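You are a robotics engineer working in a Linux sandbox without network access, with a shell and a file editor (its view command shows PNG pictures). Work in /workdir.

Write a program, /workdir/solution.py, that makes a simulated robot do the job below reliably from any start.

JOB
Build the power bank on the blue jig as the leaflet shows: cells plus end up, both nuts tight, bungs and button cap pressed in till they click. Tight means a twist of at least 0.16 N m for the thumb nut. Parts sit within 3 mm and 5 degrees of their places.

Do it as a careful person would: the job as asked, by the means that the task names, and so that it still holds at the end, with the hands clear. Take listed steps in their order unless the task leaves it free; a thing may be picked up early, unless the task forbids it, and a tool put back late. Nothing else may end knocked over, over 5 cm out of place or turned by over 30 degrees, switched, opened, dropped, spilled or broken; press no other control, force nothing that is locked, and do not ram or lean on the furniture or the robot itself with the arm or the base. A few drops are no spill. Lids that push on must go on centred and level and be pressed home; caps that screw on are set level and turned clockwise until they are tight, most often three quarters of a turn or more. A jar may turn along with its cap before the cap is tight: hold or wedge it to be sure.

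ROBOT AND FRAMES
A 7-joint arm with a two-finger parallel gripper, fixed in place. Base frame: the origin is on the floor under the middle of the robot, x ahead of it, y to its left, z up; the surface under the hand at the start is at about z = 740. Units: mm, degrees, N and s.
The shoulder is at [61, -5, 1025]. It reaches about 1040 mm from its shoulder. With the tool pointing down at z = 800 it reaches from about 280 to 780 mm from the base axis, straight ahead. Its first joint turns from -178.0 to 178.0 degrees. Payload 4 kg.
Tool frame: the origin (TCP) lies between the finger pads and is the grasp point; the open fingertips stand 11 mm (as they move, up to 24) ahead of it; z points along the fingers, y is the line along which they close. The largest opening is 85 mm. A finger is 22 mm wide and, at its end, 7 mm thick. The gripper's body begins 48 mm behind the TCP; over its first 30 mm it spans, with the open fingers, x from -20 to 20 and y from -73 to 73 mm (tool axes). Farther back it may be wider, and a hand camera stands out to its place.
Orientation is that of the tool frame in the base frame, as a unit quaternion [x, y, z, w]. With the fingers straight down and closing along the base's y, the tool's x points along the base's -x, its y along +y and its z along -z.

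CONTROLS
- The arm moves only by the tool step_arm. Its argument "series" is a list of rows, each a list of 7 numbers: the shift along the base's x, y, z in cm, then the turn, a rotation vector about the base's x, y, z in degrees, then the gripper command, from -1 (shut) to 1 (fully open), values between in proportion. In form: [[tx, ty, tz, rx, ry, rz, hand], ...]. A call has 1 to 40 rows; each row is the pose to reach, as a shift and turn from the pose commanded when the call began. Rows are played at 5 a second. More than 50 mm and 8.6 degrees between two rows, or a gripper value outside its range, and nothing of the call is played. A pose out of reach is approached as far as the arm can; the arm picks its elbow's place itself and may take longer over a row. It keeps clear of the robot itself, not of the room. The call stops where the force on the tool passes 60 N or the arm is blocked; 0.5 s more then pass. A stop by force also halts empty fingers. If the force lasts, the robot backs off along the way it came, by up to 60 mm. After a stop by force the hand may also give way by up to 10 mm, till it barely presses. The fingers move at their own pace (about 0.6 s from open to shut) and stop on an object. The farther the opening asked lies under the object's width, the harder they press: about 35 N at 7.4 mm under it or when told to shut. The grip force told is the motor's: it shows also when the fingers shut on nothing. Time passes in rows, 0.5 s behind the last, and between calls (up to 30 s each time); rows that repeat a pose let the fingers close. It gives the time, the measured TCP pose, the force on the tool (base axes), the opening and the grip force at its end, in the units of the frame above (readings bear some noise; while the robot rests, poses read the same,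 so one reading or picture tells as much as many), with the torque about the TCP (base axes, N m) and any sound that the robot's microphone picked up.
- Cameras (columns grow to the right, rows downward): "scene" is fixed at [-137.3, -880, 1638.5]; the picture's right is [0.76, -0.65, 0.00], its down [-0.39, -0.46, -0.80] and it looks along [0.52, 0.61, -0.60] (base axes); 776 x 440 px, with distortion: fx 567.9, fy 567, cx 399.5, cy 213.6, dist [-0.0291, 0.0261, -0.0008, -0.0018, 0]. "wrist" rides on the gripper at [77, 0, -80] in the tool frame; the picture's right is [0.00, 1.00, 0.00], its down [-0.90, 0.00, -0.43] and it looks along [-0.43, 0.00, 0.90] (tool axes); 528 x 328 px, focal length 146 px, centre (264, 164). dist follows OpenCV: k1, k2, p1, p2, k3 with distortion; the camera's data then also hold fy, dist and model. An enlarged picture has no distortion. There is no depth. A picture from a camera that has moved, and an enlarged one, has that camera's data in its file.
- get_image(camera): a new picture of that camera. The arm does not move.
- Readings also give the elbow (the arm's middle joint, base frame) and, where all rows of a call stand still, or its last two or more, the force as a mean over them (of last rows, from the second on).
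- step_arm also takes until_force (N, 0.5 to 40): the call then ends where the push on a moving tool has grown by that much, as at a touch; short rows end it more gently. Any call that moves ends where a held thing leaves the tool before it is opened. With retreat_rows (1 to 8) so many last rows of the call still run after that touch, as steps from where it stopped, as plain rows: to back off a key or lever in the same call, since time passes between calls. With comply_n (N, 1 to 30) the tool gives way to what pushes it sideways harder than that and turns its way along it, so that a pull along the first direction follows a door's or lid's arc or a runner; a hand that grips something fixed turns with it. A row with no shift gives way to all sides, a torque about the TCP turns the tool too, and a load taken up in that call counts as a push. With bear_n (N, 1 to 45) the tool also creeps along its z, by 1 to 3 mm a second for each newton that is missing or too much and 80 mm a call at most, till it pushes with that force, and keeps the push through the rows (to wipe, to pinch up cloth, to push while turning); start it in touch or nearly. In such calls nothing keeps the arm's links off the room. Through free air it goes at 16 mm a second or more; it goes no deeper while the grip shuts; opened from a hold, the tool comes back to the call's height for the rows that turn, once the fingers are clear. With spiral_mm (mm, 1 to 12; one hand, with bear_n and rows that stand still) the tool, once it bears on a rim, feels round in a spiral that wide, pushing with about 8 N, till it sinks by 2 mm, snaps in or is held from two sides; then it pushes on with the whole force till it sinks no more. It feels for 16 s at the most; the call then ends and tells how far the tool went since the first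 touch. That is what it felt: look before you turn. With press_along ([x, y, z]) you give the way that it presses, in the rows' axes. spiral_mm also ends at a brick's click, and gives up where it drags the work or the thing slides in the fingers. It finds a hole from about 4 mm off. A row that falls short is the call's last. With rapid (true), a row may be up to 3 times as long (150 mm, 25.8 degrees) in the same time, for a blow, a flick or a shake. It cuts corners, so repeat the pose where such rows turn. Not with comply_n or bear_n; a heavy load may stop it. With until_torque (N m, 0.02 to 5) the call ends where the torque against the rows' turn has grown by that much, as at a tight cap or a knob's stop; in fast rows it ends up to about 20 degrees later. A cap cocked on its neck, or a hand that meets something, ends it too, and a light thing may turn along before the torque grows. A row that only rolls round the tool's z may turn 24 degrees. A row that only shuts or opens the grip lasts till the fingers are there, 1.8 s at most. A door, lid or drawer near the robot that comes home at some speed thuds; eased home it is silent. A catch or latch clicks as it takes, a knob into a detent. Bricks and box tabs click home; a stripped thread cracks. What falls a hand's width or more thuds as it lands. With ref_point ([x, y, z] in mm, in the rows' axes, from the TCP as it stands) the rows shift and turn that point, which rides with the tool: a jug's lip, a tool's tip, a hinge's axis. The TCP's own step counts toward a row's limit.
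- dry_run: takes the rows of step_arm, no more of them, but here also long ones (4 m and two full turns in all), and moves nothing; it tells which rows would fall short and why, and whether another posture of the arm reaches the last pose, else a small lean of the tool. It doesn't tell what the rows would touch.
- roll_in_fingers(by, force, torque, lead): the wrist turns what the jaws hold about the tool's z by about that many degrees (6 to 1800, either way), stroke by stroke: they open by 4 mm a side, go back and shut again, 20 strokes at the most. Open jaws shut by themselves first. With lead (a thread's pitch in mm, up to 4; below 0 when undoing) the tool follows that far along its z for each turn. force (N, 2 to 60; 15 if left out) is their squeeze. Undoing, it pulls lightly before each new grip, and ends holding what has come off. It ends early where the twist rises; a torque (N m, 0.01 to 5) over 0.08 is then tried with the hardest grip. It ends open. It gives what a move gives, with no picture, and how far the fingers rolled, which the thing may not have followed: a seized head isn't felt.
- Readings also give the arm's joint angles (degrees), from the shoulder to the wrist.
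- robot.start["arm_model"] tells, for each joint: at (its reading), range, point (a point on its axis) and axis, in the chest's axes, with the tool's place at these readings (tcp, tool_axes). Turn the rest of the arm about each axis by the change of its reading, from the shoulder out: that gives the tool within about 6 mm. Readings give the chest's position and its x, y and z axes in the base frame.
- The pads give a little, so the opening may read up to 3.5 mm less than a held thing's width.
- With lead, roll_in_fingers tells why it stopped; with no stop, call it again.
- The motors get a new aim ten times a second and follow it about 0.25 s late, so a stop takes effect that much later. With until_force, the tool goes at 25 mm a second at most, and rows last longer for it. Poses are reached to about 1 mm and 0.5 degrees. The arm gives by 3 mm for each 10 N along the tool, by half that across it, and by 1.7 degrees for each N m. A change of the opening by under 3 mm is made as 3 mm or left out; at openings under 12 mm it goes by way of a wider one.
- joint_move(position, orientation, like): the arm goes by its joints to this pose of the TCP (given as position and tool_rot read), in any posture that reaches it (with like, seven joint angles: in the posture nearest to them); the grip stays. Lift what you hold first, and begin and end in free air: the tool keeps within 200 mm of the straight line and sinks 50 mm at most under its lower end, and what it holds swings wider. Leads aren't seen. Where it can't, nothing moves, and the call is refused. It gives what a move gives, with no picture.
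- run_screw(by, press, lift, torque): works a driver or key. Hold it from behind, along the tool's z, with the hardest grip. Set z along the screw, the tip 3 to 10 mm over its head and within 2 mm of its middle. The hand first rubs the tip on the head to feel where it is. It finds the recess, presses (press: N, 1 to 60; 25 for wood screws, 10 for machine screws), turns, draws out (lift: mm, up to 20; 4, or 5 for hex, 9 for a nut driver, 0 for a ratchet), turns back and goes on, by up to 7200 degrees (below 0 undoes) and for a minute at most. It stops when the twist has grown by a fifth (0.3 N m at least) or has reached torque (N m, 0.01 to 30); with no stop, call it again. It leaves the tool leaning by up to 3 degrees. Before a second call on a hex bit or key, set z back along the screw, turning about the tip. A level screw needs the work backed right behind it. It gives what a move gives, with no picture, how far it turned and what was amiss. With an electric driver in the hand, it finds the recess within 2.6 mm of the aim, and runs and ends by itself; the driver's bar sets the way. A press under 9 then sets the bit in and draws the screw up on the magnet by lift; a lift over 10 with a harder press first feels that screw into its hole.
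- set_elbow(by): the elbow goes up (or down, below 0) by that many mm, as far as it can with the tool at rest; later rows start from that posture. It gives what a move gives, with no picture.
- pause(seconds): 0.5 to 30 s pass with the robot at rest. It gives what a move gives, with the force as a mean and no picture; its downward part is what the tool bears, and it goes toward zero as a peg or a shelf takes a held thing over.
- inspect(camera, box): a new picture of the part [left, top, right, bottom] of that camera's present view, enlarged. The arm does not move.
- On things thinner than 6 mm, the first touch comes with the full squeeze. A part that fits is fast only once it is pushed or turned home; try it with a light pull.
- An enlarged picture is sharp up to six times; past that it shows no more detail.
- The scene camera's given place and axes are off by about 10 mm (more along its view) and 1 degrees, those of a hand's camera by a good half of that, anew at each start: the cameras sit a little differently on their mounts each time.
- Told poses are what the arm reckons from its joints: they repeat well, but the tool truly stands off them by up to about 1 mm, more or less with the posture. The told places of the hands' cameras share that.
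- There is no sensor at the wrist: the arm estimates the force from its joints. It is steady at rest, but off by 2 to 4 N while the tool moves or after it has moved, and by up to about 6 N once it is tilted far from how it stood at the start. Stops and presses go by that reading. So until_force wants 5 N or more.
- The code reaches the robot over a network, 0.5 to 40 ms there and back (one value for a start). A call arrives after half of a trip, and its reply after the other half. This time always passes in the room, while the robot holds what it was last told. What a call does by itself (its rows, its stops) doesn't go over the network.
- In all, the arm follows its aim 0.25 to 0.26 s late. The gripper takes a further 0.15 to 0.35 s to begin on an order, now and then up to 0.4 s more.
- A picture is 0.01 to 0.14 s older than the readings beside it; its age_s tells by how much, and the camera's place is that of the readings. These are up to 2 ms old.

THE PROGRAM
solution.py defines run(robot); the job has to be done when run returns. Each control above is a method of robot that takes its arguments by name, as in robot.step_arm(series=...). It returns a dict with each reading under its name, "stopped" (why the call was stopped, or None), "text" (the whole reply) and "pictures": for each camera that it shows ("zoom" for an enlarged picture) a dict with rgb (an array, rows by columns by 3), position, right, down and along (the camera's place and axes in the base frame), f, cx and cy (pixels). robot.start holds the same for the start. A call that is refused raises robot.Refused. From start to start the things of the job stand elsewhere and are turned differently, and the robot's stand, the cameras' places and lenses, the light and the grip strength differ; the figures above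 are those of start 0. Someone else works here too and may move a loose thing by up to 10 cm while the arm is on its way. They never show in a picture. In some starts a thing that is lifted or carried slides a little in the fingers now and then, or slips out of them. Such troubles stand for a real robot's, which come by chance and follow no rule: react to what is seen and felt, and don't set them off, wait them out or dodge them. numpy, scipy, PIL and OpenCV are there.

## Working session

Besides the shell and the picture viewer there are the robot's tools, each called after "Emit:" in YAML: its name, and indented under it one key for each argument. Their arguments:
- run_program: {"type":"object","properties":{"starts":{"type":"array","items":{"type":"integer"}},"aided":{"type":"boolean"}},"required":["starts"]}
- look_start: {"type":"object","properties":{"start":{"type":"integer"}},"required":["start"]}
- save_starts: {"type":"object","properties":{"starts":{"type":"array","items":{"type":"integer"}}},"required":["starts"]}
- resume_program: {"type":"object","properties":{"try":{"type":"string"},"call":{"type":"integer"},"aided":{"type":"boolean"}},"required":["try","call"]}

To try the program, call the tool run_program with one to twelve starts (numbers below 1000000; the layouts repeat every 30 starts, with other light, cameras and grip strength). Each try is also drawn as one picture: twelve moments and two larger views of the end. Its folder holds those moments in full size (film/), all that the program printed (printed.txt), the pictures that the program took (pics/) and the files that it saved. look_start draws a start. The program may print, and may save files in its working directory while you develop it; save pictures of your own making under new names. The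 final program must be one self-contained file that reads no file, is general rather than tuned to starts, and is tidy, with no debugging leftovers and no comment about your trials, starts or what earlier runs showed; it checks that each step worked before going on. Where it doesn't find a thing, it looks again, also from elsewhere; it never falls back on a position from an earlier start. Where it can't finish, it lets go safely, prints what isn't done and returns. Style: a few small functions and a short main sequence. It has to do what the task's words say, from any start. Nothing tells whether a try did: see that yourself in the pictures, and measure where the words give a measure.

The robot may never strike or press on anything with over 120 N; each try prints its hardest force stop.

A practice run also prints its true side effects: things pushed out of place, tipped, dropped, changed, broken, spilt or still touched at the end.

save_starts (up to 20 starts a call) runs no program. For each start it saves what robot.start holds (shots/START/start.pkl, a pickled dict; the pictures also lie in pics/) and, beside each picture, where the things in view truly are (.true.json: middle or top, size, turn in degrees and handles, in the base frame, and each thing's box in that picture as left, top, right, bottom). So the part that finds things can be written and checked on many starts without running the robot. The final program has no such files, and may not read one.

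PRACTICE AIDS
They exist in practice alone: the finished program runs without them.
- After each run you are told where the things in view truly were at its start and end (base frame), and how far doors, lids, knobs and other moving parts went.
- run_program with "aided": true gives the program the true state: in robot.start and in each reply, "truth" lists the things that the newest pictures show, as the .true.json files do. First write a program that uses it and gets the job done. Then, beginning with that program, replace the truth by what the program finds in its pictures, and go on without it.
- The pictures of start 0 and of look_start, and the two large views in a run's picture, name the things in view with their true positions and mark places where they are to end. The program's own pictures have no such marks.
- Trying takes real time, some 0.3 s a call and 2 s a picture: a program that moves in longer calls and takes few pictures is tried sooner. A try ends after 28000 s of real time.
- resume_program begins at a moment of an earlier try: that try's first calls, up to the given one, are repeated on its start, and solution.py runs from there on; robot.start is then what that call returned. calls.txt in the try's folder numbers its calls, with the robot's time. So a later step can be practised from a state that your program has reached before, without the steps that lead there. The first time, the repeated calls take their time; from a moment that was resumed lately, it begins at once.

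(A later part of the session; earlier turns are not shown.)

```bash
cd /workdir && ls && wc -l src/*.py && cat src/70_work.py
```

```text
__pycache__
build.py
collect.py
core.py
crop.py
dev_solution.py
devlog.py
ds.py
ed.py
exp.py
fixck.py
jl.py
lg.py
meas.py
ml.py
mont.py
off.py
old
pics
resume.py
resume.txt
runs
shots
solution.py
src
st.py
start0
stress.py
t1.py
t2.py
t_cal.py
t_cal2.py
t_chain.py
t_disc.py
t_elbow.py
t_fing.py
t_fing2.py
t_flip.py
t_ik.py
t_meas.py
t_plan.py
t_res.py
t_show.py
t_slide.py
t_slips.py
t_tumble.py
tr.py
tt.sh
vs.py
   24 src/00_head.py
    1 src/05_dbg.py
   77 src/10_geom.py
  208 src/20_arm.py
  198 src/25_kinds.py
  172 src/30_view.py
  194 src/40_find.py
  222 src/50_bench.py
  180 src/60_plan.py
  325 src/70_work.py
 1601 total
# ---------------------------------------------------------------- handling parts

@dataclass
class Seat:
    """Where parts of a kind go; heights are those of their underside above the cradle's."""
    kind: Kind
    places: tuple      # along the cradle
    level: float       # when it is home
    mouth: float       # when it starts to go in
    guide: Kind        # what the camera aims it by
    fasten: object     # how it is put in
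    steepest: int = 50  # how far the fingers may slant to it
    drop: float = 0.5  # how far it may slide home by itself; below 0, room to press it farther

    @property
    def depth(self):
        return self.mouth - self.level


def take(bench, thing, plan):
    """Picks a thing up, after a last look from just above it."""
    arm = bench.arm
    say("plan", plan.cost, plan.width, plan.play, "drop", plan.drop, "tool z", plan.grasp[:3, 2], (plan.goal @ inv(plan.held))[:3, 2], "held", plan.held[:3, 3])  # DBG
    if not bench.travel(reachable(nudged(plan.grasp, 30 * UP)), opening=plan.width + plan.play[0]):
        raise Trouble(f"the {thing.kind.name} was out of reach")
    seen = fit(thing, [bench.watch(thing)], (3, 3, 0.2, 0.1, 0.1, 3), 3)
    say("hover", desc(seen), seen.middle - thing.middle)  # DBG
    if seen.score < 0.25 or norm(seen.middle - thing.middle) > 4:
        raise Trouble(f"the {thing.kind.name} has moved")
    grasp = seen.pose @ inv(thing.pose) @ plan.grasp
    arm.move(nudged(grasp, 22 * UP))
    if arm.lower(grasp, 0, force=8) > 1.5:
        raise Trouble(f"the fingers met something by the {thing.kind.name}")
    if plan.width == WALL and arm.move(grasp @ frame(UP * ENTRY), step=3, until_force=8):
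        arm.move(grasp)
        raise Trouble("the finger did not get into the sleeve")
    arm.move(opening=plan.width - 9, rest=3)
    say("grip", arm.opening, arm.reply["grip_force"], arm.reply["wrist_force"])  # DBG
    if not arm.gripping or not -4 < arm.opening - plan.width < 1.5:
        arm.move(opening=plan.width + plan.play[0], rest=3)
        arm.move(grasp)
        raise Trouble(f"the {thing.kind.name} was not gripped")
    thing.held = nudged(plan.held, shift_between(arm.pose, grasp) @ grasp[:3, :3] * (1, 0, 1))
    arm.go(nudged(arm.aim, 22 * UP), step=6, rest=0)


def bring(bench, thing, goal):
    """Carries the held thing to a pose and measures where it sits in the fingers."""
    arm = bench.arm
    if not bench.travel(goal @ inv(thing.held), np.vstack(Thing(thing.kind, thing.held).solids())):
        raise Trouble(f"the place for the {thing.kind.name} was out of reach")
    thing.pose, axes = arm.pose @ thing.held, arm.pose[:3, :3]
    view = bench.watch(thing)
    seen = fit(thing, [view], (0.7, 0.3, 0.7, 0.1, 0.3, 0.1), 1.5, axes)
    sideways = np.cross(axes[:, 1], UP)
    slid = best_of(fit(Thing(thing.kind, nudged(start.pose, -sunk * UP)), [view], (1, 0.3, 4, 0.1, 8, 0.1),
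                       4, np.c_[sideways, axes[:, 1], np.cross(sideways, axes[:, 1])])
                   for start in thing.shifts() for sunk in range(0, 21, 5))
    for one in (seen, slid):  # DBG
        say("held", one.score, "shift", (one.middle - thing.middle) @ axes, "turn", turn_between(thing.pose, one.pose) @ axes, arm.opening)  # DBG
    if slid.score > seen.score + (0.12 if seen.score > 0.3 else 0.05):
        seen = slid
    if not arm.gripping:
        raise Trouble(f"the {thing.kind.name} has left the fingers")
    if seen.score > 0.2:
        thing.pose, thing.held = seen.pose, inv(arm.pose) @ seen.pose
    return view


def let_go(arm, thing, plan):
    thing.pose, thing.held = arm.pose @ thing.held, None
    arm.move(opening=plan.width + plan.play[1], rest=3)
    arm.move(nudged(arm.aim, 30 * (UP - arm.aim[2, 1] * arm.aim[:3, 1])), step=8)


def set_down(bench, thing, plan):
    """Puts the held thing down on the table. One that is being turned over is stood on its
    far end and lowered in an arc."""
    arm, flat = bench.arm, plan.goal @ inv(PIVOT)
    swivel = SWIVEL * (thing.kind in FLAT and flat[2, 2] > 0.99)
    arc = [(thing.kind.size[0] / 2 + END) * carry(frame(turn=(0, -turn, 0)), (1, 0, 0))
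           for turn in np.linspace(swivel, 0, 16)]
    arc = [flat[:3, :3] @ (point - arc[-1]) for point in arc]
    bring(bench, thing, nudged(plan.goal, arc[0] + 12 * UP))
    tool = plan.goal @ inv(thing.held)
    arm.go(*(nudged(tool, point + 2 * UP) for point in arc if point[2] > plan.drop + 4),
           nudged(tool, UP * (plan.drop + 6)), step=10)
    arm.move(nudged(tool, UP * (arm.lower(tool, plan.drop + 1, -6) + 0.3)))
    let_go(arm, thing, plan)
    thing.pose = flat if swivel else thing.pose


def recover(bench, thing, plan):
    """Frees the hand after a failed step; what it still holds is put down again."""
    arm = bench.arm
    if thing.held is not None and arm.gripping:
        if thing.kind in FLAT:
            plan.goal = plan.grasp @ plan.held
        else:
            spot, was = next(bench.free_spots(thing)), plan.goal[:3, 3]
            plan.goal = nudged(plan.goal, spot - was, UP * (bearing(spot) - bearing(was)))
            plan.goal[2, 3] += bench.table - Thing(thing.kind, plan.goal).bottom
        with suppress(Trouble):
            return set_down(bench, thing, plan)
    if thing.held is not None and arm.gripping:
        arm.lower(arm.aim, bench.table - Thing(thing.kind, arm.pose @ thing.held).bottom)
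        return let_go(arm, thing, plan)
    if thing.held is not None:
        thing.pose, thing.held, thing.score = frame((*(arm.pose @ thing.held)[:2, 3], bench.table)), None, 0
    arm.move(reachable(nudged(arm.aim, 30 * UP)), step=8)


@contextmanager
def holding(bench, thing, plan):
    """Takes a thing for the steps that follow, and frees the hand if one of them fails."""
    try:
        take(bench, thing, plan)
        yield
    except (Trouble, bench.arm.robot.Refused):
        bench.misses.append(plan.grasp)
        recover(bench, thing, plan)
        raise


def shove(bench, thing):
    """Pushes a thing toward the open with the shut fingers."""
    tool, way = plan_shove(bench, thing)
    if not bench.travel(reachable(nudged(tool, 30 * UP)), opening=0):
        raise Trouble(f"the {thing.kind.name} was out of reach")
    if bench.arm.lower(tool, 0) < 1.5:
        bench.arm.move(nudged(tool, way), step=5, until_force=12)
    bench.arm.move(nudged(bench.arm.aim, 30 * UP - way / 10), step=8)
    thing.pose = nudged(thing.pose, shift_between(tool, bench.arm.pose) * (0.8, 0.8, 0))


def make_way(bench, thing):
    """Makes a thing easier to grip: moves it, or else a thing in the way, or else shoves it."""
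    for other in bench.loose(thing.middle):
        if other.gap(thing.middle) < 35 + other.top - bench.table:
            other = thing if other is thing else bench.locate(other.kind, other.middle)
            plan = other and plan_move(bench, other)
            if plan:
                with holding(bench, other, plan):
                    return set_down(bench, other, plan)
    return shove(bench, thing)


# ---------------------------------------------------------------- building

def aim(bench, thing, plan, seat):
    """Brings the part over its seat; returns the tool's pose with the part home."""
    over, long = UP * (seat.depth + 8), seat.guide is ROD and thing.kind.size[0] > 100
    view = bring(bench, thing, nudged(plan.goal, over + 30 * long * plan.goal[:3, 1]))
    if seat.guide is ROD:
        along = bench.built(CRADLE)[0].pose[:3, 0]
        places = [plan.goal[:3, 3] - UP * seat.level + x * long * along for x in RODS]
        guide = Thing(ROD, frame(min(places, key=lambda place: norm(place - view.eye[:3, 3]))))
    else:
        guide = next(other for other in bench.things if other.kind is seat.guide)
    hiders = thing.solids() + [solid for other in bench.built(LID) + bench.built(SLEEVE) for solid in other.solids()]
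    view = view.behind(hiders if seat.guide is ROD else bench.near(guide))
    seen = fit(guide, [view], (0.7, 0.7, 0.1, 0.01, 0.01, 0.01), 2)
    say("guide", desc(seen), seen.middle - guide.middle)  # DBG
    tool = nudged(plan.goal, (seen.middle - guide.middle) * (seen.score > 0.3)) @ inv(thing.held)
    bench.arm.move(nudged(tool, over - 3 * UP), step=10, rest=2)
    return tool


def feel_in(arm, tool, mouth, end, enough):
    """Lowers a part through the mouth of its seat toward `end`, and tries again round about
    while it is held up higher than `enough`; returns the height at which it ended."""
    height, jams = arm.lower(tool, mouth, end), 0
    for k in range(30):
        if enough <= height < mouth - 4:
            height = arm.lower(nudged(tool, shift_between(tool, arm.aim) * (1, 1, 0)), end, force=14)
            jams += 1
        if not arm.gripping or jams > 7:
            break
        if height < enough:
            return height
        beside = nudged(tool, carry(frame(turn=UP * 137.5 * k), (0.42 * np.sqrt(k + 1), 0, 0)))
        arm.move(nudged(arm.aim, 2 * UP), nudged(beside, UP * (height + 2)), rest=0)
        height = arm.lower(beside, height, end)
    raise Trouble("the part did not go in")


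def slide_in(arm, part, plan, seat, tool):
    feel_in(arm, tool, seat.depth, plan.drop if plan.drop > 0.5 else -3, seat.drop + 3)


def screw_on(arm, part, plan, seat, tool):
    """Slips a nut over the rod's tip and turns it until it is down and stays tight."""
    height, rolled = feel_in(arm, tool, seat.depth, 0, seat.depth - 3.5), []
    if height < 2:
        part.held, plan.goal = part.held @ NUT.flip, plan.goal @ NUT.flip
        raise Trouble("it found no thread, so it is upside down")
    width, axis = NUT.grip[0], (arm.pose @ part.held)[:2, 3]
    grip = tool_pose((*axis, plan.goal[2, 3] + fingertips(width) + 2.5), heading(tool[:3, 0]))
    for _ in range(8):
        arm.move(opening=width + 9, rest=3)
        height = max(0, min(height, 5 - PITCH * sum(rolled) / 360))
        arm.move(nudged(grip, UP * height), step=3, until_force=8)
        reply = arm.note(arm.robot.roll_in_fingers(by=1800, force=15, torque=0.25, lead=PITCH))
        say("roll", shift_between(tool, arm.pose), shift_between(grip, arm.pose), reply["text"].split("1.0]]")[-1].replace("\n", " | "))  # DBG
        arm.asked, rolled = arm.opening, rolled + [reply["fingers rolled"]]
        if "torque asked" in (reply["stopped"] or "") and rolled[-1] < 30 and sum(rolled) > 1000:
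            return
    raise Trouble("the nut did not get tight")


def press_in(arm, part, plan, seat, tool):
    """Sets a stem into its hole and presses until it clicks: in the grip, else with the fingertips."""
    arm.sounds.clear()
    for _ in range(3):
        arm.move(nudged(arm.aim, 2 * UP), nudged(tool, UP * (seat.depth + 4)), step=3)
        arm.lower(tool, seat.depth, -1)
        arm.move(rest=10, bear_n=35, spiral_mm=3, press_along=[0, 0, -1])
        say("press", shift_between(tool, arm.pose), arm.reply["text"].split("first touch")[-1][:20], arm.reply.get("heard"), arm.reply["stopped"])  # DBG
        if "snap" in str(arm.sounds):
            return
        if arm.gripping and shift_between(tool, arm.pose)[2] < seat.depth - 4:
            break
    else:
        raise Trouble("the part did not go in")
    tool = arm.pose
    arm.move(opening=arm.opening + 10, rest=3)
    arm.move(nudged(tool, 20 * UP), step=8)
    arm.move(opening=0, rest=3)
    arm.lower(tool, 7, 3, -2)
    arm.move(rest=15, bear_n=45)
    say("fingertips", shift_between(tool, arm.pose), arm.reply.get("heard"), arm.reply["wrist_force"], arm.reply["stopped"])  # DBG
    arm.move(nudged(tool, 15 * UP), step=8)
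    if "snap" not in str(arm.sounds):
        print(f"No click was heard from the {part.kind.name}.")


SEATS = (Seat(CRADLE, (0,), 0, 9, JIG, slide_in),
         Seat(CELL, POCKETS, 5, 24, CRADLE, slide_in, steepest=30, drop=8),
         Seat(PILLAR, RODS, 24, 120, ROD, slide_in, steepest=30, drop=25),
         Seat(BAR, (0,), 70, 120, ROD, slide_in),
         Seat(SPACER, RODS, 79, 120, ROD, slide_in, drop=25),
         Seat(BOARD, (0,), 88, 120, ROD, slide_in),
         Seat(SLEEVE, (0,), 10, 120, ROD, slide_in),
         Seat(LID, (0,), 101, 120, ROD, slide_in),
         Seat(NUT, RODS, 109, 120, ROD, screw_on, steepest=0),
         Seat(CAP, (0,), 102.5, 109, LID, press_in, steepest=0, drop=-2.3),
         Seat(BUNG, SLOTS, 102, 109, LID, press_in, steepest=0, drop=-2.3))


def in_place(bench, thing, least):
    """Whether a part sits at its pose; if in doubt, it is looked at from round about."""
    seen = fit(thing, [bench.watch(thing)], (1, 1, 1, 0.1, 0.1, 1))
    say("confirm", desc(seen), seen.middle - thing.middle)  # DBG
    if seen.score > least + 0.17 and seen.matches(thing.pose):
        return True
    views = [view.behind(bench.near(thing))
             for view in bench.around(thing.middle, 230, 60 + 1.5 * max(thing.kind.size))]
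    seen = fit(thing, views, (1, 1, 1, 0.1, 0.1, 1))
    rival = measure(thing, views, bench.floors(thing.kind, thing.middle))
    say("confirm again", desc(seen), desc(rival))  # DBG
    return seen.score > max(least, 0 if rival.matches(thing.pose) else rival.score - 0.05)


def put_in(bench, part, seat, goal):
    """Builds a part in at the goal if it can be gripped for that; else makes way for it."""
    plan = plan_grip(bench, part, [goal], seat.steepest, seat.drop)
    if not plan:
        return make_way(bench, part)
    try:
        with holding(bench, part, plan):
            seat.fasten(bench.arm, part, plan, seat, aim(bench, part, plan, seat))
            let_go(bench.arm, part, plan)
    except Trouble:
        if part.score or part.gap(goal[:3, 3]) > 0 or seat.fasten is not slide_in:
            raise
    part.pose = goal
    part.seated = bool(in_place(bench, part, 0.25 if part.score else 0.42))
    if not part.seated:
        raise Trouble("it is not in its place")


def install(bench, seat, goal):
    """Fetches parts of a kind until one sits at the goal."""
    part = None
    for _ in range(25):
        try:
            part = bench.locate(seat.kind, part.middle if part else SHOULDER)
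            if not part:
                break
            if seat.fasten is slide_in and part.matches(goal):
                part.pose, part.seated = goal, True
            else:
                put_in(bench, part, seat, goal)
            if part.seated:
                return part
        except (Trouble, bench.arm.robot.Refused) as trouble:
            print(f"{seat.kind.name}: {trouble}; trying again")
            say("TROUBLE", trouble)  # DBG
    raise Trouble(f"a {seat.kind.name} could not be built in")


def build(bench):
    for seat in SEATS:
        for x in seat.places[len(bench.built(seat.kind)):]:
            say("=====", seat.kind.name, x)  # DBG
            base = bench.built(CRADLE)[0].pose if bench.built(CRADLE) else bench.jig.pose @ frame((0, 0, 12))
            thing = install(bench, seat, base @ frame((x, 0, seat.level)))
            if seat.kind is CRADLE:
                thing.pose = fit(thing, bench.around(thing.middle, 230, 260), (2, 2, 0.1, 0.01, 0.01, 1)).pose
                say("cradle", desc(thing), inv(bench.jig.pose) @ thing.pose[:, 3])  # DBG
            checkpoint(bench, seat, x)  # DBG


def run(robot):
    arm = Arm(robot)
    bench = Bench(arm)
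    try:
        bench.find_jig()
        bench.take_stock(bench.survey())
        checkpoint(bench, None, 0)  # DBG
        build(bench)
        print("Done.")
    except (Trouble, robot.Refused) as trouble:
        print("Not done:", trouble)
    arm.move(reachable(nudged(arm.aim, 100 * UP)))
```

```bash
cd /workdir && cat src/00_head.py src/05_dbg.py src/10_geom.py src/20_arm.py src/25_kinds.py
```

```text
"""Builds the power bank on its jig.

The hand camera surveys the table, and models of the parts are fitted to the edges in its
pictures. Each part is looked at closely, taken with a grip that suits both its spot and its
seat, measured in the hand, put in by feel and checked. Units: mm, degrees and N; poses are
4 x 4 matrices in the base frame.
"""
from contextlib import contextmanager, suppress
from copy import copy
from dataclasses import dataclass, field
from functools import lru_cache
from itertools import islice, product

import cv2
import numpy as np
from numpy.linalg import inv, norm
from scipy.spatial import ConvexHull
from scipy.spatial.transform import Rotation


class Trouble(Exception):
    """A step did not work."""


from devlog import say, show, desc, checkpoint  # DBG
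# ---------------------------------------------------------------- geometry

UP = np.array([0.0, 0.0, 1.0])


def frame(place=(0, 0, 0), turn=(0, 0, 0)):
    """A pose from a place and a rotation vector."""
    pose = np.eye(4)
    pose[:3, :3] = Rotation.from_rotvec(turn, degrees=True).as_matrix()
    pose[:3, 3] = place
    return pose


def carry(pose, points):
    return np.asarray(points, float) @ pose[:3, :3].T + pose[:3, 3]


def nudged(pose, shift=(0, 0, 0), turn=(0, 0, 0)):
    """The pose shifted, and turned about its own origin, both in the base's axes."""
    out = frame(pose[:3, 3] + shift, turn)
    out[:3, :3] = out[:3, :3] @ pose[:3, :3]
    return out


def turn_between(start, end):
    return Rotation.from_matrix(end[:3, :3] @ start[:3, :3].T).as_rotvec(degrees=True)


def shift_between(start, end):
    return end[:3, 3] - start[:3, 3]


def blend(start, end, share):
    return nudged(start, share * shift_between(start, end), share * turn_between(start, end))


def heading(vector):
    return np.degrees(np.arctan2(vector[..., 1], vector[..., 0]))


def wrapped(degrees):
    return (degrees + 180) % 360 - 180


def angle(a, b):
    return np.degrees(np.arccos(np.clip(a @ b / norm(a) / norm(b), -1, 1)))


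def ring(length, width, radius, z, x=0.0, y=0.0):
    """A level rectangle with rounded corners."""
    quarter = np.repeat(np.arange(4), 7)
    a = (quarter + np.tile(np.linspace(0, 1, 7), 4)) * np.pi / 2
    centres = np.array([(1, 1), (-1, 1), (-1, -1), (1, -1)])[quarter] * (
        length / 2 - radius, width / 2 - radius)
    return np.c_[centres + radius * np.c_[np.cos(a), np.sin(a)] + (x, y), np.full(28, z)]


def circle(diameter, z, x=0.0, y=0.0):
    return ring(diameter, diameter, diameter / 2, z, x, y)


def block(length, width, radius, low, high, x=0.0, y=0.0, bevel=0.0):
    """The corners of a convex body with a rounded footprint and bevelled rims."""
    inner = (length - 2 * bevel, width - 2 * bevel, max(radius - bevel, 0))
    return np.vstack([ring(*inner, low, x, y), ring(length, width, radius, low + bevel, x, y),
                      ring(length, width, radius, high - bevel, x, y), ring(*inner, high, x, y)])


def faces(solid):
    """The planes that bound a convex body."""
    return np.unique(ConvexHull(solid).equations.round(5), axis=0)


def drum(diameter, low, high, x=0.0, y=0.0, bevel=0.0):
    return block(diameter, diameter, diameter / 2, low, high, x, y, bevel)


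# ---------------------------------------------------------------- the arm

SHOULDER = np.array([60.0, 0.0, 1025.0])
UPPER_ARM, FOREARM, WRIST_TO_TCP = 420.8, 314.3, 310.0
WIDEST = 85.0


def tool_pose(place, yaw, lean=0.0):
    """Fingers down, the camera's side heading `yaw`, the fingers leaning to that side."""
    return frame(place, (0, 0, yaw)) @ frame(turn=(180, 0, 0)) @ frame(turn=(0, lean, 0))


def bearing(place):
    return heading(place - SHOULDER)


def twist(tool):
    """How far the camera's side is turned from facing away from the robot."""
    return wrapped(heading(tool[..., :3, 1]) + 90 - bearing(tool[..., :3, 3]))


def wrist(tool):
    return tool[..., :3, 3] - WRIST_TO_TCP * tool[..., :3, 2] - SHOULDER


def posture(tools):
    """The joint angles for each pose, with the elbow straight up and the forearm least rolled."""
    at = wrist(tools)
    reach = ((at ** 2).sum(-1) - UPPER_ARM ** 2 - FOREARM ** 2) / (2 * UPPER_ARM * FOREARM)
    base, elbow = np.arctan2(at[..., 1], at[..., 0]), np.arccos(reach.clip(-1, 1))
    shoulder = (np.arctan2(norm(at[..., :2], axis=-1), at[..., 2])
                - np.arctan2(FOREARM * np.sin(elbow), UPPER_ARM + FOREARM * np.cos(elbow)))
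    forearm = Rotation.from_euler("ZY", np.stack([base, shoulder + elbow], -1)).as_matrix()
    hand = (tools[..., :3, :3].swapaxes(-1, -2) @ forearm).T
    side = np.copysign(1, hand[0, 2])
    return np.degrees([base, shoulder, 0 * base, elbow, -np.arctan2(side * hand[1, 2], side * hand[0, 2]),
                       side * np.arccos(hand[2, 2].clip(-1, 1)),
                       np.arctan2(side * hand[2, 1], side * hand[2, 0])])


def tool_at(joints):
    """The tool's pose at these joint angles."""
    pose = frame(SHOULDER, UP * joints[0])
    for bend, length, roll in zip(joints[1::2], (UPPER_ARM, FOREARM, WRIST_TO_TCP), joints[2::2]):
        pose = pose @ frame(turn=(0, bend, 0)) @ frame(UP * length, -UP * roll)
    return pose @ frame(turn=UP * 180)


def strain(tools):
    """How near each pose is to the arm's limits: 0 is easy, 1 and more is out of reach."""
    at, (*_, elbow, _, bend, spin) = wrist(tools), abs(posture(tools))
    return np.max([(norm(at + 40 * UP, axis=-1) - 675) / 40, (220 - norm(at[..., :2], axis=-1)) / 100,
                   (elbow - 130) / 10, (bend - 95) / 15, (30 - bend) / 20, (spin - 120) / 50],
                  axis=0).clip(0)


def reachable(tool, out=np.inf):
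    """The pose moved toward the robot or away from it, as little as brings it within the arm's
    limits and no farther out than `out`."""
    place, shifts = (tool[:3, 3] - SHOULDER) * (1, 1, 0), np.array(sorted(range(-500, 201, 2), key=abs))
    poses = np.repeat(tool[None], len(shifts), 0)
    poses[:, :3, 3] += shifts[:, None] * place / norm(place)
    elbow, _, bend = abs(posture(poses)[3:6])
    return poses[np.argmax((elbow > 26) & (elbow < 142) & (bend < 112) & (norm(place) + shifts < out))]


def climb(tool, points, level, far):
    """Poses that take these points in the tool frame up to `level`; for a far way, also
    in from the table's far side."""
    rises = np.linspace(0, max(0, level - carry(tool, points)[:, 2].min()), 4)[1:]
    poses = [reachable(nudged(tool, UP * rise)) for rise in rises]
    return poses + [reachable(poses[-1], 630)] * bool(far)


def fingertips(opening):
    """How far the fingertips stand ahead of the TCP."""
    return np.sqrt(57.15 ** 2 - (opening / 2 - 6) ** 2) - 32.55


def hand_boxes(opening):
    """The hand as boxes in the tool frame, each by its least and greatest corner."""
    half, tip = opening / 2, fingertips(opening)
    finger = [((-11, half, tip - 38), (11, half + 7, tip)),
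              ((-8, half + 7, tip - 38), (8, half + 14, tip - 5)),
              ((-14, half, tip - 52), (14, half + 30, tip - 36)),
              ((-19, 0.5 * half + 3, -90), (19, 64 + 0.22 * half, tip - 48))]
    pairs = [box for (x0, y0, z0), (x1, y1, z1) in finger
             for box in (((x0, y0, z0), (x1, y1, z1)), ((x0, -y1, z0), (x1, -y0, z1)))]
    body = [((-20, -42, -100), (20, 42, -48)), ((-45, -45, -350), (45, 45, -100)),
            ((62, -15, -120), (99, 15, -81)), ((-53, -20, -130), (-20, 20, -84)),
            ((35, -8, -135), (62, 8, -105)), ((35, -48, -180), (82, 48, -135))]
    return np.array(pairs + body, float)


@lru_cache
def hand_points(*openings):
    """Points all over the hand at these openings, those of the fingers first."""
    points = []
    for k, boxes in enumerate(zip(*map(hand_boxes, openings))):
        for low, high in np.unique(boxes, axis=0):
            counts = ((high - low) / (3.5 if k < 4 else 4.8 if low[2] > -200 else 11)).astype(int) + 2
            grid = np.array(list(product(*map(np.linspace, low, high, counts))))
            points.append(grid[(np.isclose(grid, low) | np.isclose(grid, high)).any(1)])
    return np.vstack(points).astype(np.float32)


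class Arm:
    """Moves the robot by absolute poses and keeps its latest readings."""

    def __init__(self, robot):
        self.robot, self.asked, self.sounds = robot, WIDEST, []
        self.note(robot.start)

    def note(self, reply, aim=None):
        """Takes over the readings; `aim` is the pose commanded, where that is known."""
        self.reply, self.opening = reply, reply["opening"]
        self.sounds += [reply.get("heard")]
        self.pose = frame(reply["position"],
                          Rotation.from_quat(reply["tool_rot"]).as_rotvec(degrees=True))
        lost = aim is None or norm(shift_between(aim, self.pose)) > 1.2
        self.aim = self.pose if lost else blend(aim, self.pose, 0.25)
        return reply

    @property
    def gripping(self):
        return self.opening > self.asked + min(1 + self.asked, 3)

    def near(self, pose):
        return norm(shift_between(pose, self.pose)) < 5 and norm(turn_between(pose, self.pose)) < 3

    def move(self, *poses, opening=None, step=40.0, rest=1, **stops):
        """Goes through the poses in straight rows, until it falls short or is stopped;
        returns why it was stopped."""
        self.asked = self.asked if opening is None else float(np.clip(opening, 0, WIDEST))
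        path = [self.aim]
        for pose in poses:
            start = path[-1]
            count = int(max(norm(shift_between(start, pose)) / step,
                            norm(turn_between(start, pose)) / 8) + 0.999)
            path += [blend(start, pose, (k + 1) / count) for k in range(count)]
        path = path[1:] + path[-1:] * max(rest, len(path) == 1)
        start, size = self.aim, 40 if stops else 20
        for first in range(0, len(path), size):
            part = path[first:first + size]
            rows = [[*(shift_between(start, pose) / 10), *turn_between(start, pose),
                     2 * self.asked / WIDEST - 1] for pose in part]
            reply = self.robot.step_arm(series=np.array(rows).tolist(), **stops)
            start = part[-1]
            self.note(reply, None if reply["stopped"] else start)
            if reply["stopped"] or not self.near(start):
                return reply["stopped"]

    def go(self, *poses, **options):
        """A move through free air."""
        if self.move(*poses, **options):
            raise Trouble(self.reply["stopped"].split(";")[0])

    def travel(self, goal, points, level, opening=None):
        """Goes to a pose while these points of the hand and its load pass above `level`.
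        If the arm doesn't get there, or only in a contorted way, it takes a fresh posture."""
        for last in (False, True):
            rise, fall = (climb(pose, points, level, norm(shift_between(self.aim, goal)[:2]) > 150)
                          for pose in (self.aim, goal))
            self.go(*rise, *self.arc(rise[-1], fall[-1]), *fall[::-1], goal, opening=opening)
            if last or self.near(goal) and abs(self.reply["joint angles"] - posture(goal)).max() < 50:
                return self.near(goal)
            say("astray", self.reply["joint angles"], posture(goal), shift_between(goal, self.pose))  # DBG
            self.go(*climb(self.aim, points, level + 30, True))
            with suppress(self.robot.Refused):
                self.unwind(climb(goal, points, level + 30, True)[-1], points, level + 30)

    def arc(self, *ends):
        """Poses from one to another that lead round the robot's base and don't wind up the wrist."""
        polar = np.array([(bearing(pose[:3, 3]), norm((pose[:3, 3] - SHOULDER)[:2]), pose[2, 3],
                           twist(pose)) for pose in ends])
        last_joint = self.reply["joint angles"][-1]
        polar[0, 3] = last_joint + wrapped(polar[0, 3] - last_joint)
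        tilts = [frame(turn=(0, 0, -around - turned)) @ pose
                 for pose, (around, _, _, turned) in zip(ends, polar)]
        for share in np.linspace(0, 1, int(abs(polar[1] - polar[0])[[0, 3]].max() / 15) + 2):
            around, out, z, turned = polar[0] + share * (polar[1] - polar[0])
            pose = frame(turn=(0, 0, around + turned)) @ blend(*tilts, share)
            pose[:3, 3] = carry(frame(SHOULDER * (1, 1, 0), (0, 0, around)), (out, 0, z))
            yield reachable(pose)

    def unwind(self, goal, points, level):
        """Goes by the joints, bit by bit, to the best posture for a pose high in the air."""
        start, end = np.array(self.reply["joint angles"]), posture(goal)
        count = int(max(abs(end - start) / (40, 30, 40, 30, 40, 30, 150))) + 1
        for joints in np.linspace(start, end, count + 1)[1:]:
            pose = climb(tool_at(joints), points, level, True)[-1]
            self.note(self.robot.joint_move(
                position=pose[:3, 3].tolist(), like=joints.tolist(),
                orientation=Rotation.from_matrix(pose[:3, :3]).as_quat().tolist()))
            if self.reply["stopped"]:
                raise Trouble(self.reply["stopped"].split(";")[0])

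    def lower(self, tool, *heights, force=6):
        """Lowers the tool by feel through these heights above a pose, slowly near each of them;
        returns the height at which it ended."""
        path = {round(height + near, 1) for height in heights for near in range(-2, 3)
                if heights[-1] <= height + near < self.aim[2, 3] - tool[2, 3] - 0.5}
        self.move(*(nudged(tool, UP * height) for height in sorted(path, reverse=True)),
                  step=4, until_force=force)
        say("lower", heights, "end", shift_between(tool, self.pose), bool(self.reply["stopped"]), self.reply["wrist_force"], self.reply["wrist_torque"], self.opening)  # DBG
        return self.pose[2, 3] - tool[2, 3]


# ---------------------------------------------------------------- what the things look like

def tinted(hue, least, most=2.0):
    """Rates pixels by their hue and saturation, where the table counts as white."""
    def rate(rgb):
        red, green, blue = cv2.split(rgb)
        strength, shade = cv2.cartToPolar(red - (green + blue) / 2, 0.866 * (green - blue))
        strength /= cv2.max(cv2.max(red, green), blue) + 0.1
        return (np.clip(2 - abs(wrapped(np.degrees(shade) - hue)) / 18, 0, 1)
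                * np.clip(np.minimum(strength / least - 0.5, 3 - 2 * strength / most), 0, 1))
    return rate


def dark(rgb):
    return np.clip((0.55 - cv2.max(rgb[..., 0], cv2.max(rgb[..., 1], rgb[..., 2]))) / 0.25, 0, 1)


def pale(rgb):
    return 4 * np.log(rgb[..., 1] + 0.1) - 3 * GREY(rgb)


def deep_blue(rgb):
    """Full for a bung's blue, half for the jig's."""
    return (BLUE(rgb) + np.clip(6 * tinted(219, 0.53)(rgb) - 2.6, 0, 1)) / 2


def circles(diameter, z, *places):
    return [circle(diameter, z, x) for x in places or (0,)]


def both_ends(height, *rings):
    """The rings on top, and the same on the underside."""
    return [*rings, *((points * (1, 1, -1) + (0, 0, height))[::-1] for points in rings)]


ON_SIDE, ON_END, OVER = (90, 0, 0), (0, 90, 0), (180, 0, 0)


@dataclass(eq=False)
class Kind:
    """A model whose origin is the middle of its underside, with x along its length."""
    name: str
    colour: object                             # rates pixels; None for bare steel
    bodies: list                               # convex bodies that make its silhouette
    marks: list = field(default_factory=list)  # flat outlines, seen where they run anticlockwise, or bodies
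    holes: list = field(default_factory=list)  # marks that are darker within
    extras: list = field(default_factory=list)  # more bodies, that only stand in the way
    count: int = 1
    period: int = 180    # it looks the same after this turn about z; 0 if it is round
    flips: bool = False    # either end may be up
    loose: bool = True
    tumbles: tuple = ()  # the turns that lay it on the other sides that it can rest on
    floors: tuple = ()   # the heights at which other things rest on it
    grip: tuple = (0, 0, 0)  # the width to grip, and from what height to what height
    badge: object = None     # points that lack its colour on the top side only

    def __post_init__(self):
        self.corners, self.hull = np.vstack(self.bodies), np.vstack(self.bodies + self.extras * self.loose)
        self.size = np.ptp(self.corners, axis=0).tolist()
        self.middle = (self.corners.min(0) + self.corners.max(0)) / 2
        self.flip = frame(self.middle, OVER) @ frame(-self.middle)

    def twins(self):
        """The turns about its middle that leave it the same."""
        return np.array([frame(turn=UP * spin) @ flip for flip in (np.eye(4), self.flip)[:1 + self.flips]
                         for spin in range(0, 360, self.period or 15)])

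    def resting(self, turn):
        """Its pose when it is turned so and touches a level floor, its middle over the origin."""
        points, middle = carry(frame(turn=turn), self.hull), carry(frame(turn=turn), self.middle)
        return frame((-middle[0], -middle[1], -points[:, 2].min()), turn)

    def rests(self, leaning=False):
        """The ways it can rest or lean on a level floor, each with its period about the vertical."""
        if leaning:
            return [(self.resting(carry(frame(turn=UP * way), (tilt, 0, 0))), 360) for tilt in range(
                20, 90 if self.flips else 170, 25) for way in range(0, self.period or 1, 45)]
        return [(self.resting(turn), self.period if max(turn) % 180 == 0 else 180 if self.flips else 360)
                for turn in ((0, 0, 0), *self.tumbles)]


RODS, PITCH = (-69, 69), 0.8
STEEL = [drum(5, 24, 120, x) for x in RODS]
POCKETS = (-52.5, -31.5, -10.5, 10.5, 31.5, 52.5)
SLOTS, PORT = (-32, 32), 7.2  # where the board's ports are, and how wide
BLUE, GREY = tinted(219, 0.25), tinted(220, 0.06, 0.22)
SOCKETS = [block(23.5, 15.5, 0, 8, 16, 116.5, -75), block(23.5, 15.5, 0, 8, 16, 116.5, -25),
           drum(16.5, 8, 16, 116.5, 25)]
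SLOPE = frame(turn=(120, 0, 0))  # the leaflet leans back; it is known by its blue panel

JIG = Kind("jig", BLUE, [block(209.2, 84.5, 0, 0, 12)], loose=False, floors=(12,),
           marks=[ring(209.2, 84.5, 0, 12), *(ring(5.4, 43.6, 0, 19.7, x) for x in (-82.1, 82.1)),
                  *(ring(29.8, 5.4, 0, 19.7, x, y) for x in (-64.6, 64.6) for y in (-19.1, 19.1)),
                  *(circle(7.6, 13.8, x, y) for x in (-95.9, 95.9) for y in (-33.4, 33.4))],
           extras=[block(36, 44, 0, 12, 21, x) for x in (-67, 67)])
TRAY = Kind("tray", GREY, [block(300, 206, 0, 0, 8)], period=360, loose=False, floors=(8, 16),
            marks=[body[-28:] for body in SOCKETS],
            holes=[ring(13, 5.6, 0, 16, 116.5, -75), ring(13, 5.6, 0, 16, 116.5, -25),
                   circle(7.4, 16, 116.5, 25)],
            extras=SOCKETS + [drum(4, 8, 13, 60, y) for y in (-75, -25, 25, 75)]
            + [block(8, 16, 0, 8, 16, x, y) for x in (-113, -17) for y in (-65, 0, 65)])
RACK = Kind("rack", GREY, [block(200, 100, 3, 0, 25)], loose=False, floors=(8, 25))
LEAFLET = Kind("leaflet", BLUE, [carry(SLOPE, block(150, 60.3, 0, 0, 0.2, 0, 45))], period=360,
               loose=False, extras=[carry(SLOPE, block(420, 30, 0, 0, 40, 118, up))
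                                    for up in range(15, 300, 30)])
CRADLE = Kind("cradle", dark, [block(158, 32, 3, 0, 10), block(152, 26, 2, 10, 24)],
              marks=circles(18.9, 24, *POCKETS) + STEEL, extras=STEEL,
              grip=(26, 11, 24), tumbles=[(97, 0, 0)])
CELL = Kind("cell", tinted(258, 0.16), [drum(18.2, 0, 64.5, bevel=0.7)], count=6, period=0,
            marks=[circle(15.4, 64.6), circle(7.8, 65)], grip=(18.3, 0, 64.5),
            tumbles=[ON_SIDE, OVER], badge=circle(11.5, 64.5))
PILLAR = Kind("pillar", tinted(42, 0.3), [drum(11.6, 0, 46, bevel=0.6)], count=2, period=0,
              holes=both_ends(46, circle(6, 46)), flips=True, grip=(11.6, 0, 46), tumbles=[ON_SIDE])
BAR = Kind("contact bar", tinted(3, 0.22), [block(150, 24, 2, 0, 9)],
           marks=both_ends(9, *circles(6.2, 9, *RODS)), grip=(24, 0, 9), tumbles=[OVER, ON_SIDE],
           badge=np.vstack(circles(2, 9, *POCKETS)))
SPACER = Kind("spacer", pale, [drum(11.7, 0, 9, bevel=0.4)], count=2, period=0, flips=True,
              marks=both_ends(9, circle(11, 9)), holes=both_ends(9, circle(6, 9)),
              grip=(11.7, 0, 9), tumbles=[ON_SIDE])
BOARD = Kind("board", tinted(148, 0.14), [block(150, 24, 1, 0, 1.8)],
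             marks=both_ends(1.8, *circles(6.1, 1.8, *RODS)), grip=(24, 0, 1.8), tumbles=[OVER, (130, 0, 0)],
             extras=[block(36, 8, 0, 1.8, 9), *(block(14.6, PORT - 4, 0, 1.8, 12, x) for x in SLOTS)],
             badge=np.vstack(circles(3, 1.8, -52, *SLOTS, 52, -15, 15)))
SLEEVE = Kind("sleeve", tinted(23, 0.3), [block(158, 32, 2.8, 0, 91)], flips=True,
              marks=both_ends(91, ring(154, 28, 1, 91)), grip=(32, 0, 91), tumbles=[ON_SIDE])
LID = Kind("lid", dark, [block(158, 32, 3, 0, 8)], grip=(32, 0, 8), tumbles=[ON_SIDE], flips=True,
           marks=both_ends(8, *circles(6.1, 8, *RODS), circle(7.4, 8),
                           *(ring(13.2, 5.6, 0, 8, x) for x in SLOTS)))
NUT = Kind("thumb nut", None, [drum(22.4, 0, 12, bevel=0.8)], count=2, period=0,
           marks=both_ends(12, circle(20.8, 12)), holes=both_ends(12, circle(5.5, 12)),
           grip=(22.4, 0, 12), tumbles=[ON_SIDE])
CAP = Kind("button cap", tinted(54, 0.3), [drum(14, 6, 16.4, bevel=1.2), drum(6.9, 0, 7)],
           marks=[circle(11.6, 16.4), circle(6.9, 0)[::-1]], period=0, grip=(14, 6, 16.4),
           tumbles=[ON_SIDE, OVER])
BUNG = Kind("bung", deep_blue, [block(19, 12, 1.8, 7, 16, bevel=0.9), block(12.5, 4.7, 0, 0, 8)],
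            marks=[ring(12.5, 4.7, 0, 0)[::-1]], count=2, grip=(12, 7, 16),
            tumbles=[ON_SIDE, ON_END, OVER])
FLAT = (BAR, BOARD, LID)
FINGERS = Kind("fingers", None, [carry(frame((0, y, -7.9), (90, 0, 0)), block(21.9, 38.6, 4.5, -3.25, 3.25))
                                 for y in (-46.1, 46.1)])
ROD = Kind("rod", None, [drum(5, 100, 120, bevel=0.9)], period=0)


@dataclass(eq=False)
class Thing:
    kind: Kind
    pose: np.ndarray
    score: float = 0.0
    seated: bool = False
    held: np.ndarray = None  # its pose in the tool frame while it is in the hand

    @property
    def middle(self):
        return carry(self.pose, self.kind.middle)

    @property
    def bottom(self):
        return carry(self.pose, self.kind.hull)[:, 2].min()

    @property
    def top(self):
        return carry(self.pose, self.kind.corners)[:, 2].max()

    def gap(self, point):
        """How far a point lies beside the thing, seen from above; below 0 if it lies within."""
        outline = ConvexHull(carry(self.pose, self.kind.corners)[:, :2]).equations
        return max(outline @ (*point[:2], 1))

    def matches(self, pose):
        """Whether it is at this pose, or looks so."""
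        return any(norm(shift_between(self.pose @ twin, pose)) < 2.5 and norm(turn_between(self.pose @ twin, pose)) < 9
                   for twin in self.kind.twins())

    def levelled(self):
        """The thing turned about its middle onto the side that is nearest to facing down."""
        up = self.pose[2, :3]
        sides = np.vstack([np.eye(3), [up * (1, 1, 0) / (norm(up[:2]) + 1e-9) * (not self.kind.period)]])
        side = max([*sides, *-sides], key=lambda side: side @ up)
        turn = Rotation.align_vectors([UP], [self.pose[:3, :3] @ side])[0].as_rotvec(degrees=True)
        return Thing(self.kind, nudged(self.pose @ frame(self.kind.middle), turn=turn) @ frame(-self.kind.middle))

    def shifts(self):
        """The thing, and if it is long also shifted along itself, where a fit may settle apart."""
        return [Thing(self.kind, self.pose @ frame((x, 0, 0)))
                for x in ((0, -6, 6, -21, 21, -42, 42) if self.kind.size[0] > 100 else (0,))]

    def tilts(self):
        """The thing, which is long, tipped in various ways on the floor that it rests on."""
        along, bottom = self.pose[:3, 0], self.bottom
        for roll, pitch in product((0, -12, 12, -28, 28), (0, -7, 7, -16, 16)):
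            turn = roll * along + pitch * np.cross(UP, along)
            thing = Thing(self.kind, frame(self.middle, turn) @ frame(-self.middle) @ self.pose)
            yield Thing(self.kind, nudged(thing.pose, UP * (bottom - thing.bottom)))

    def solids(self):
        return [carry(self.pose, body) for body in self.kind.bodies + self.kind.extras]
```

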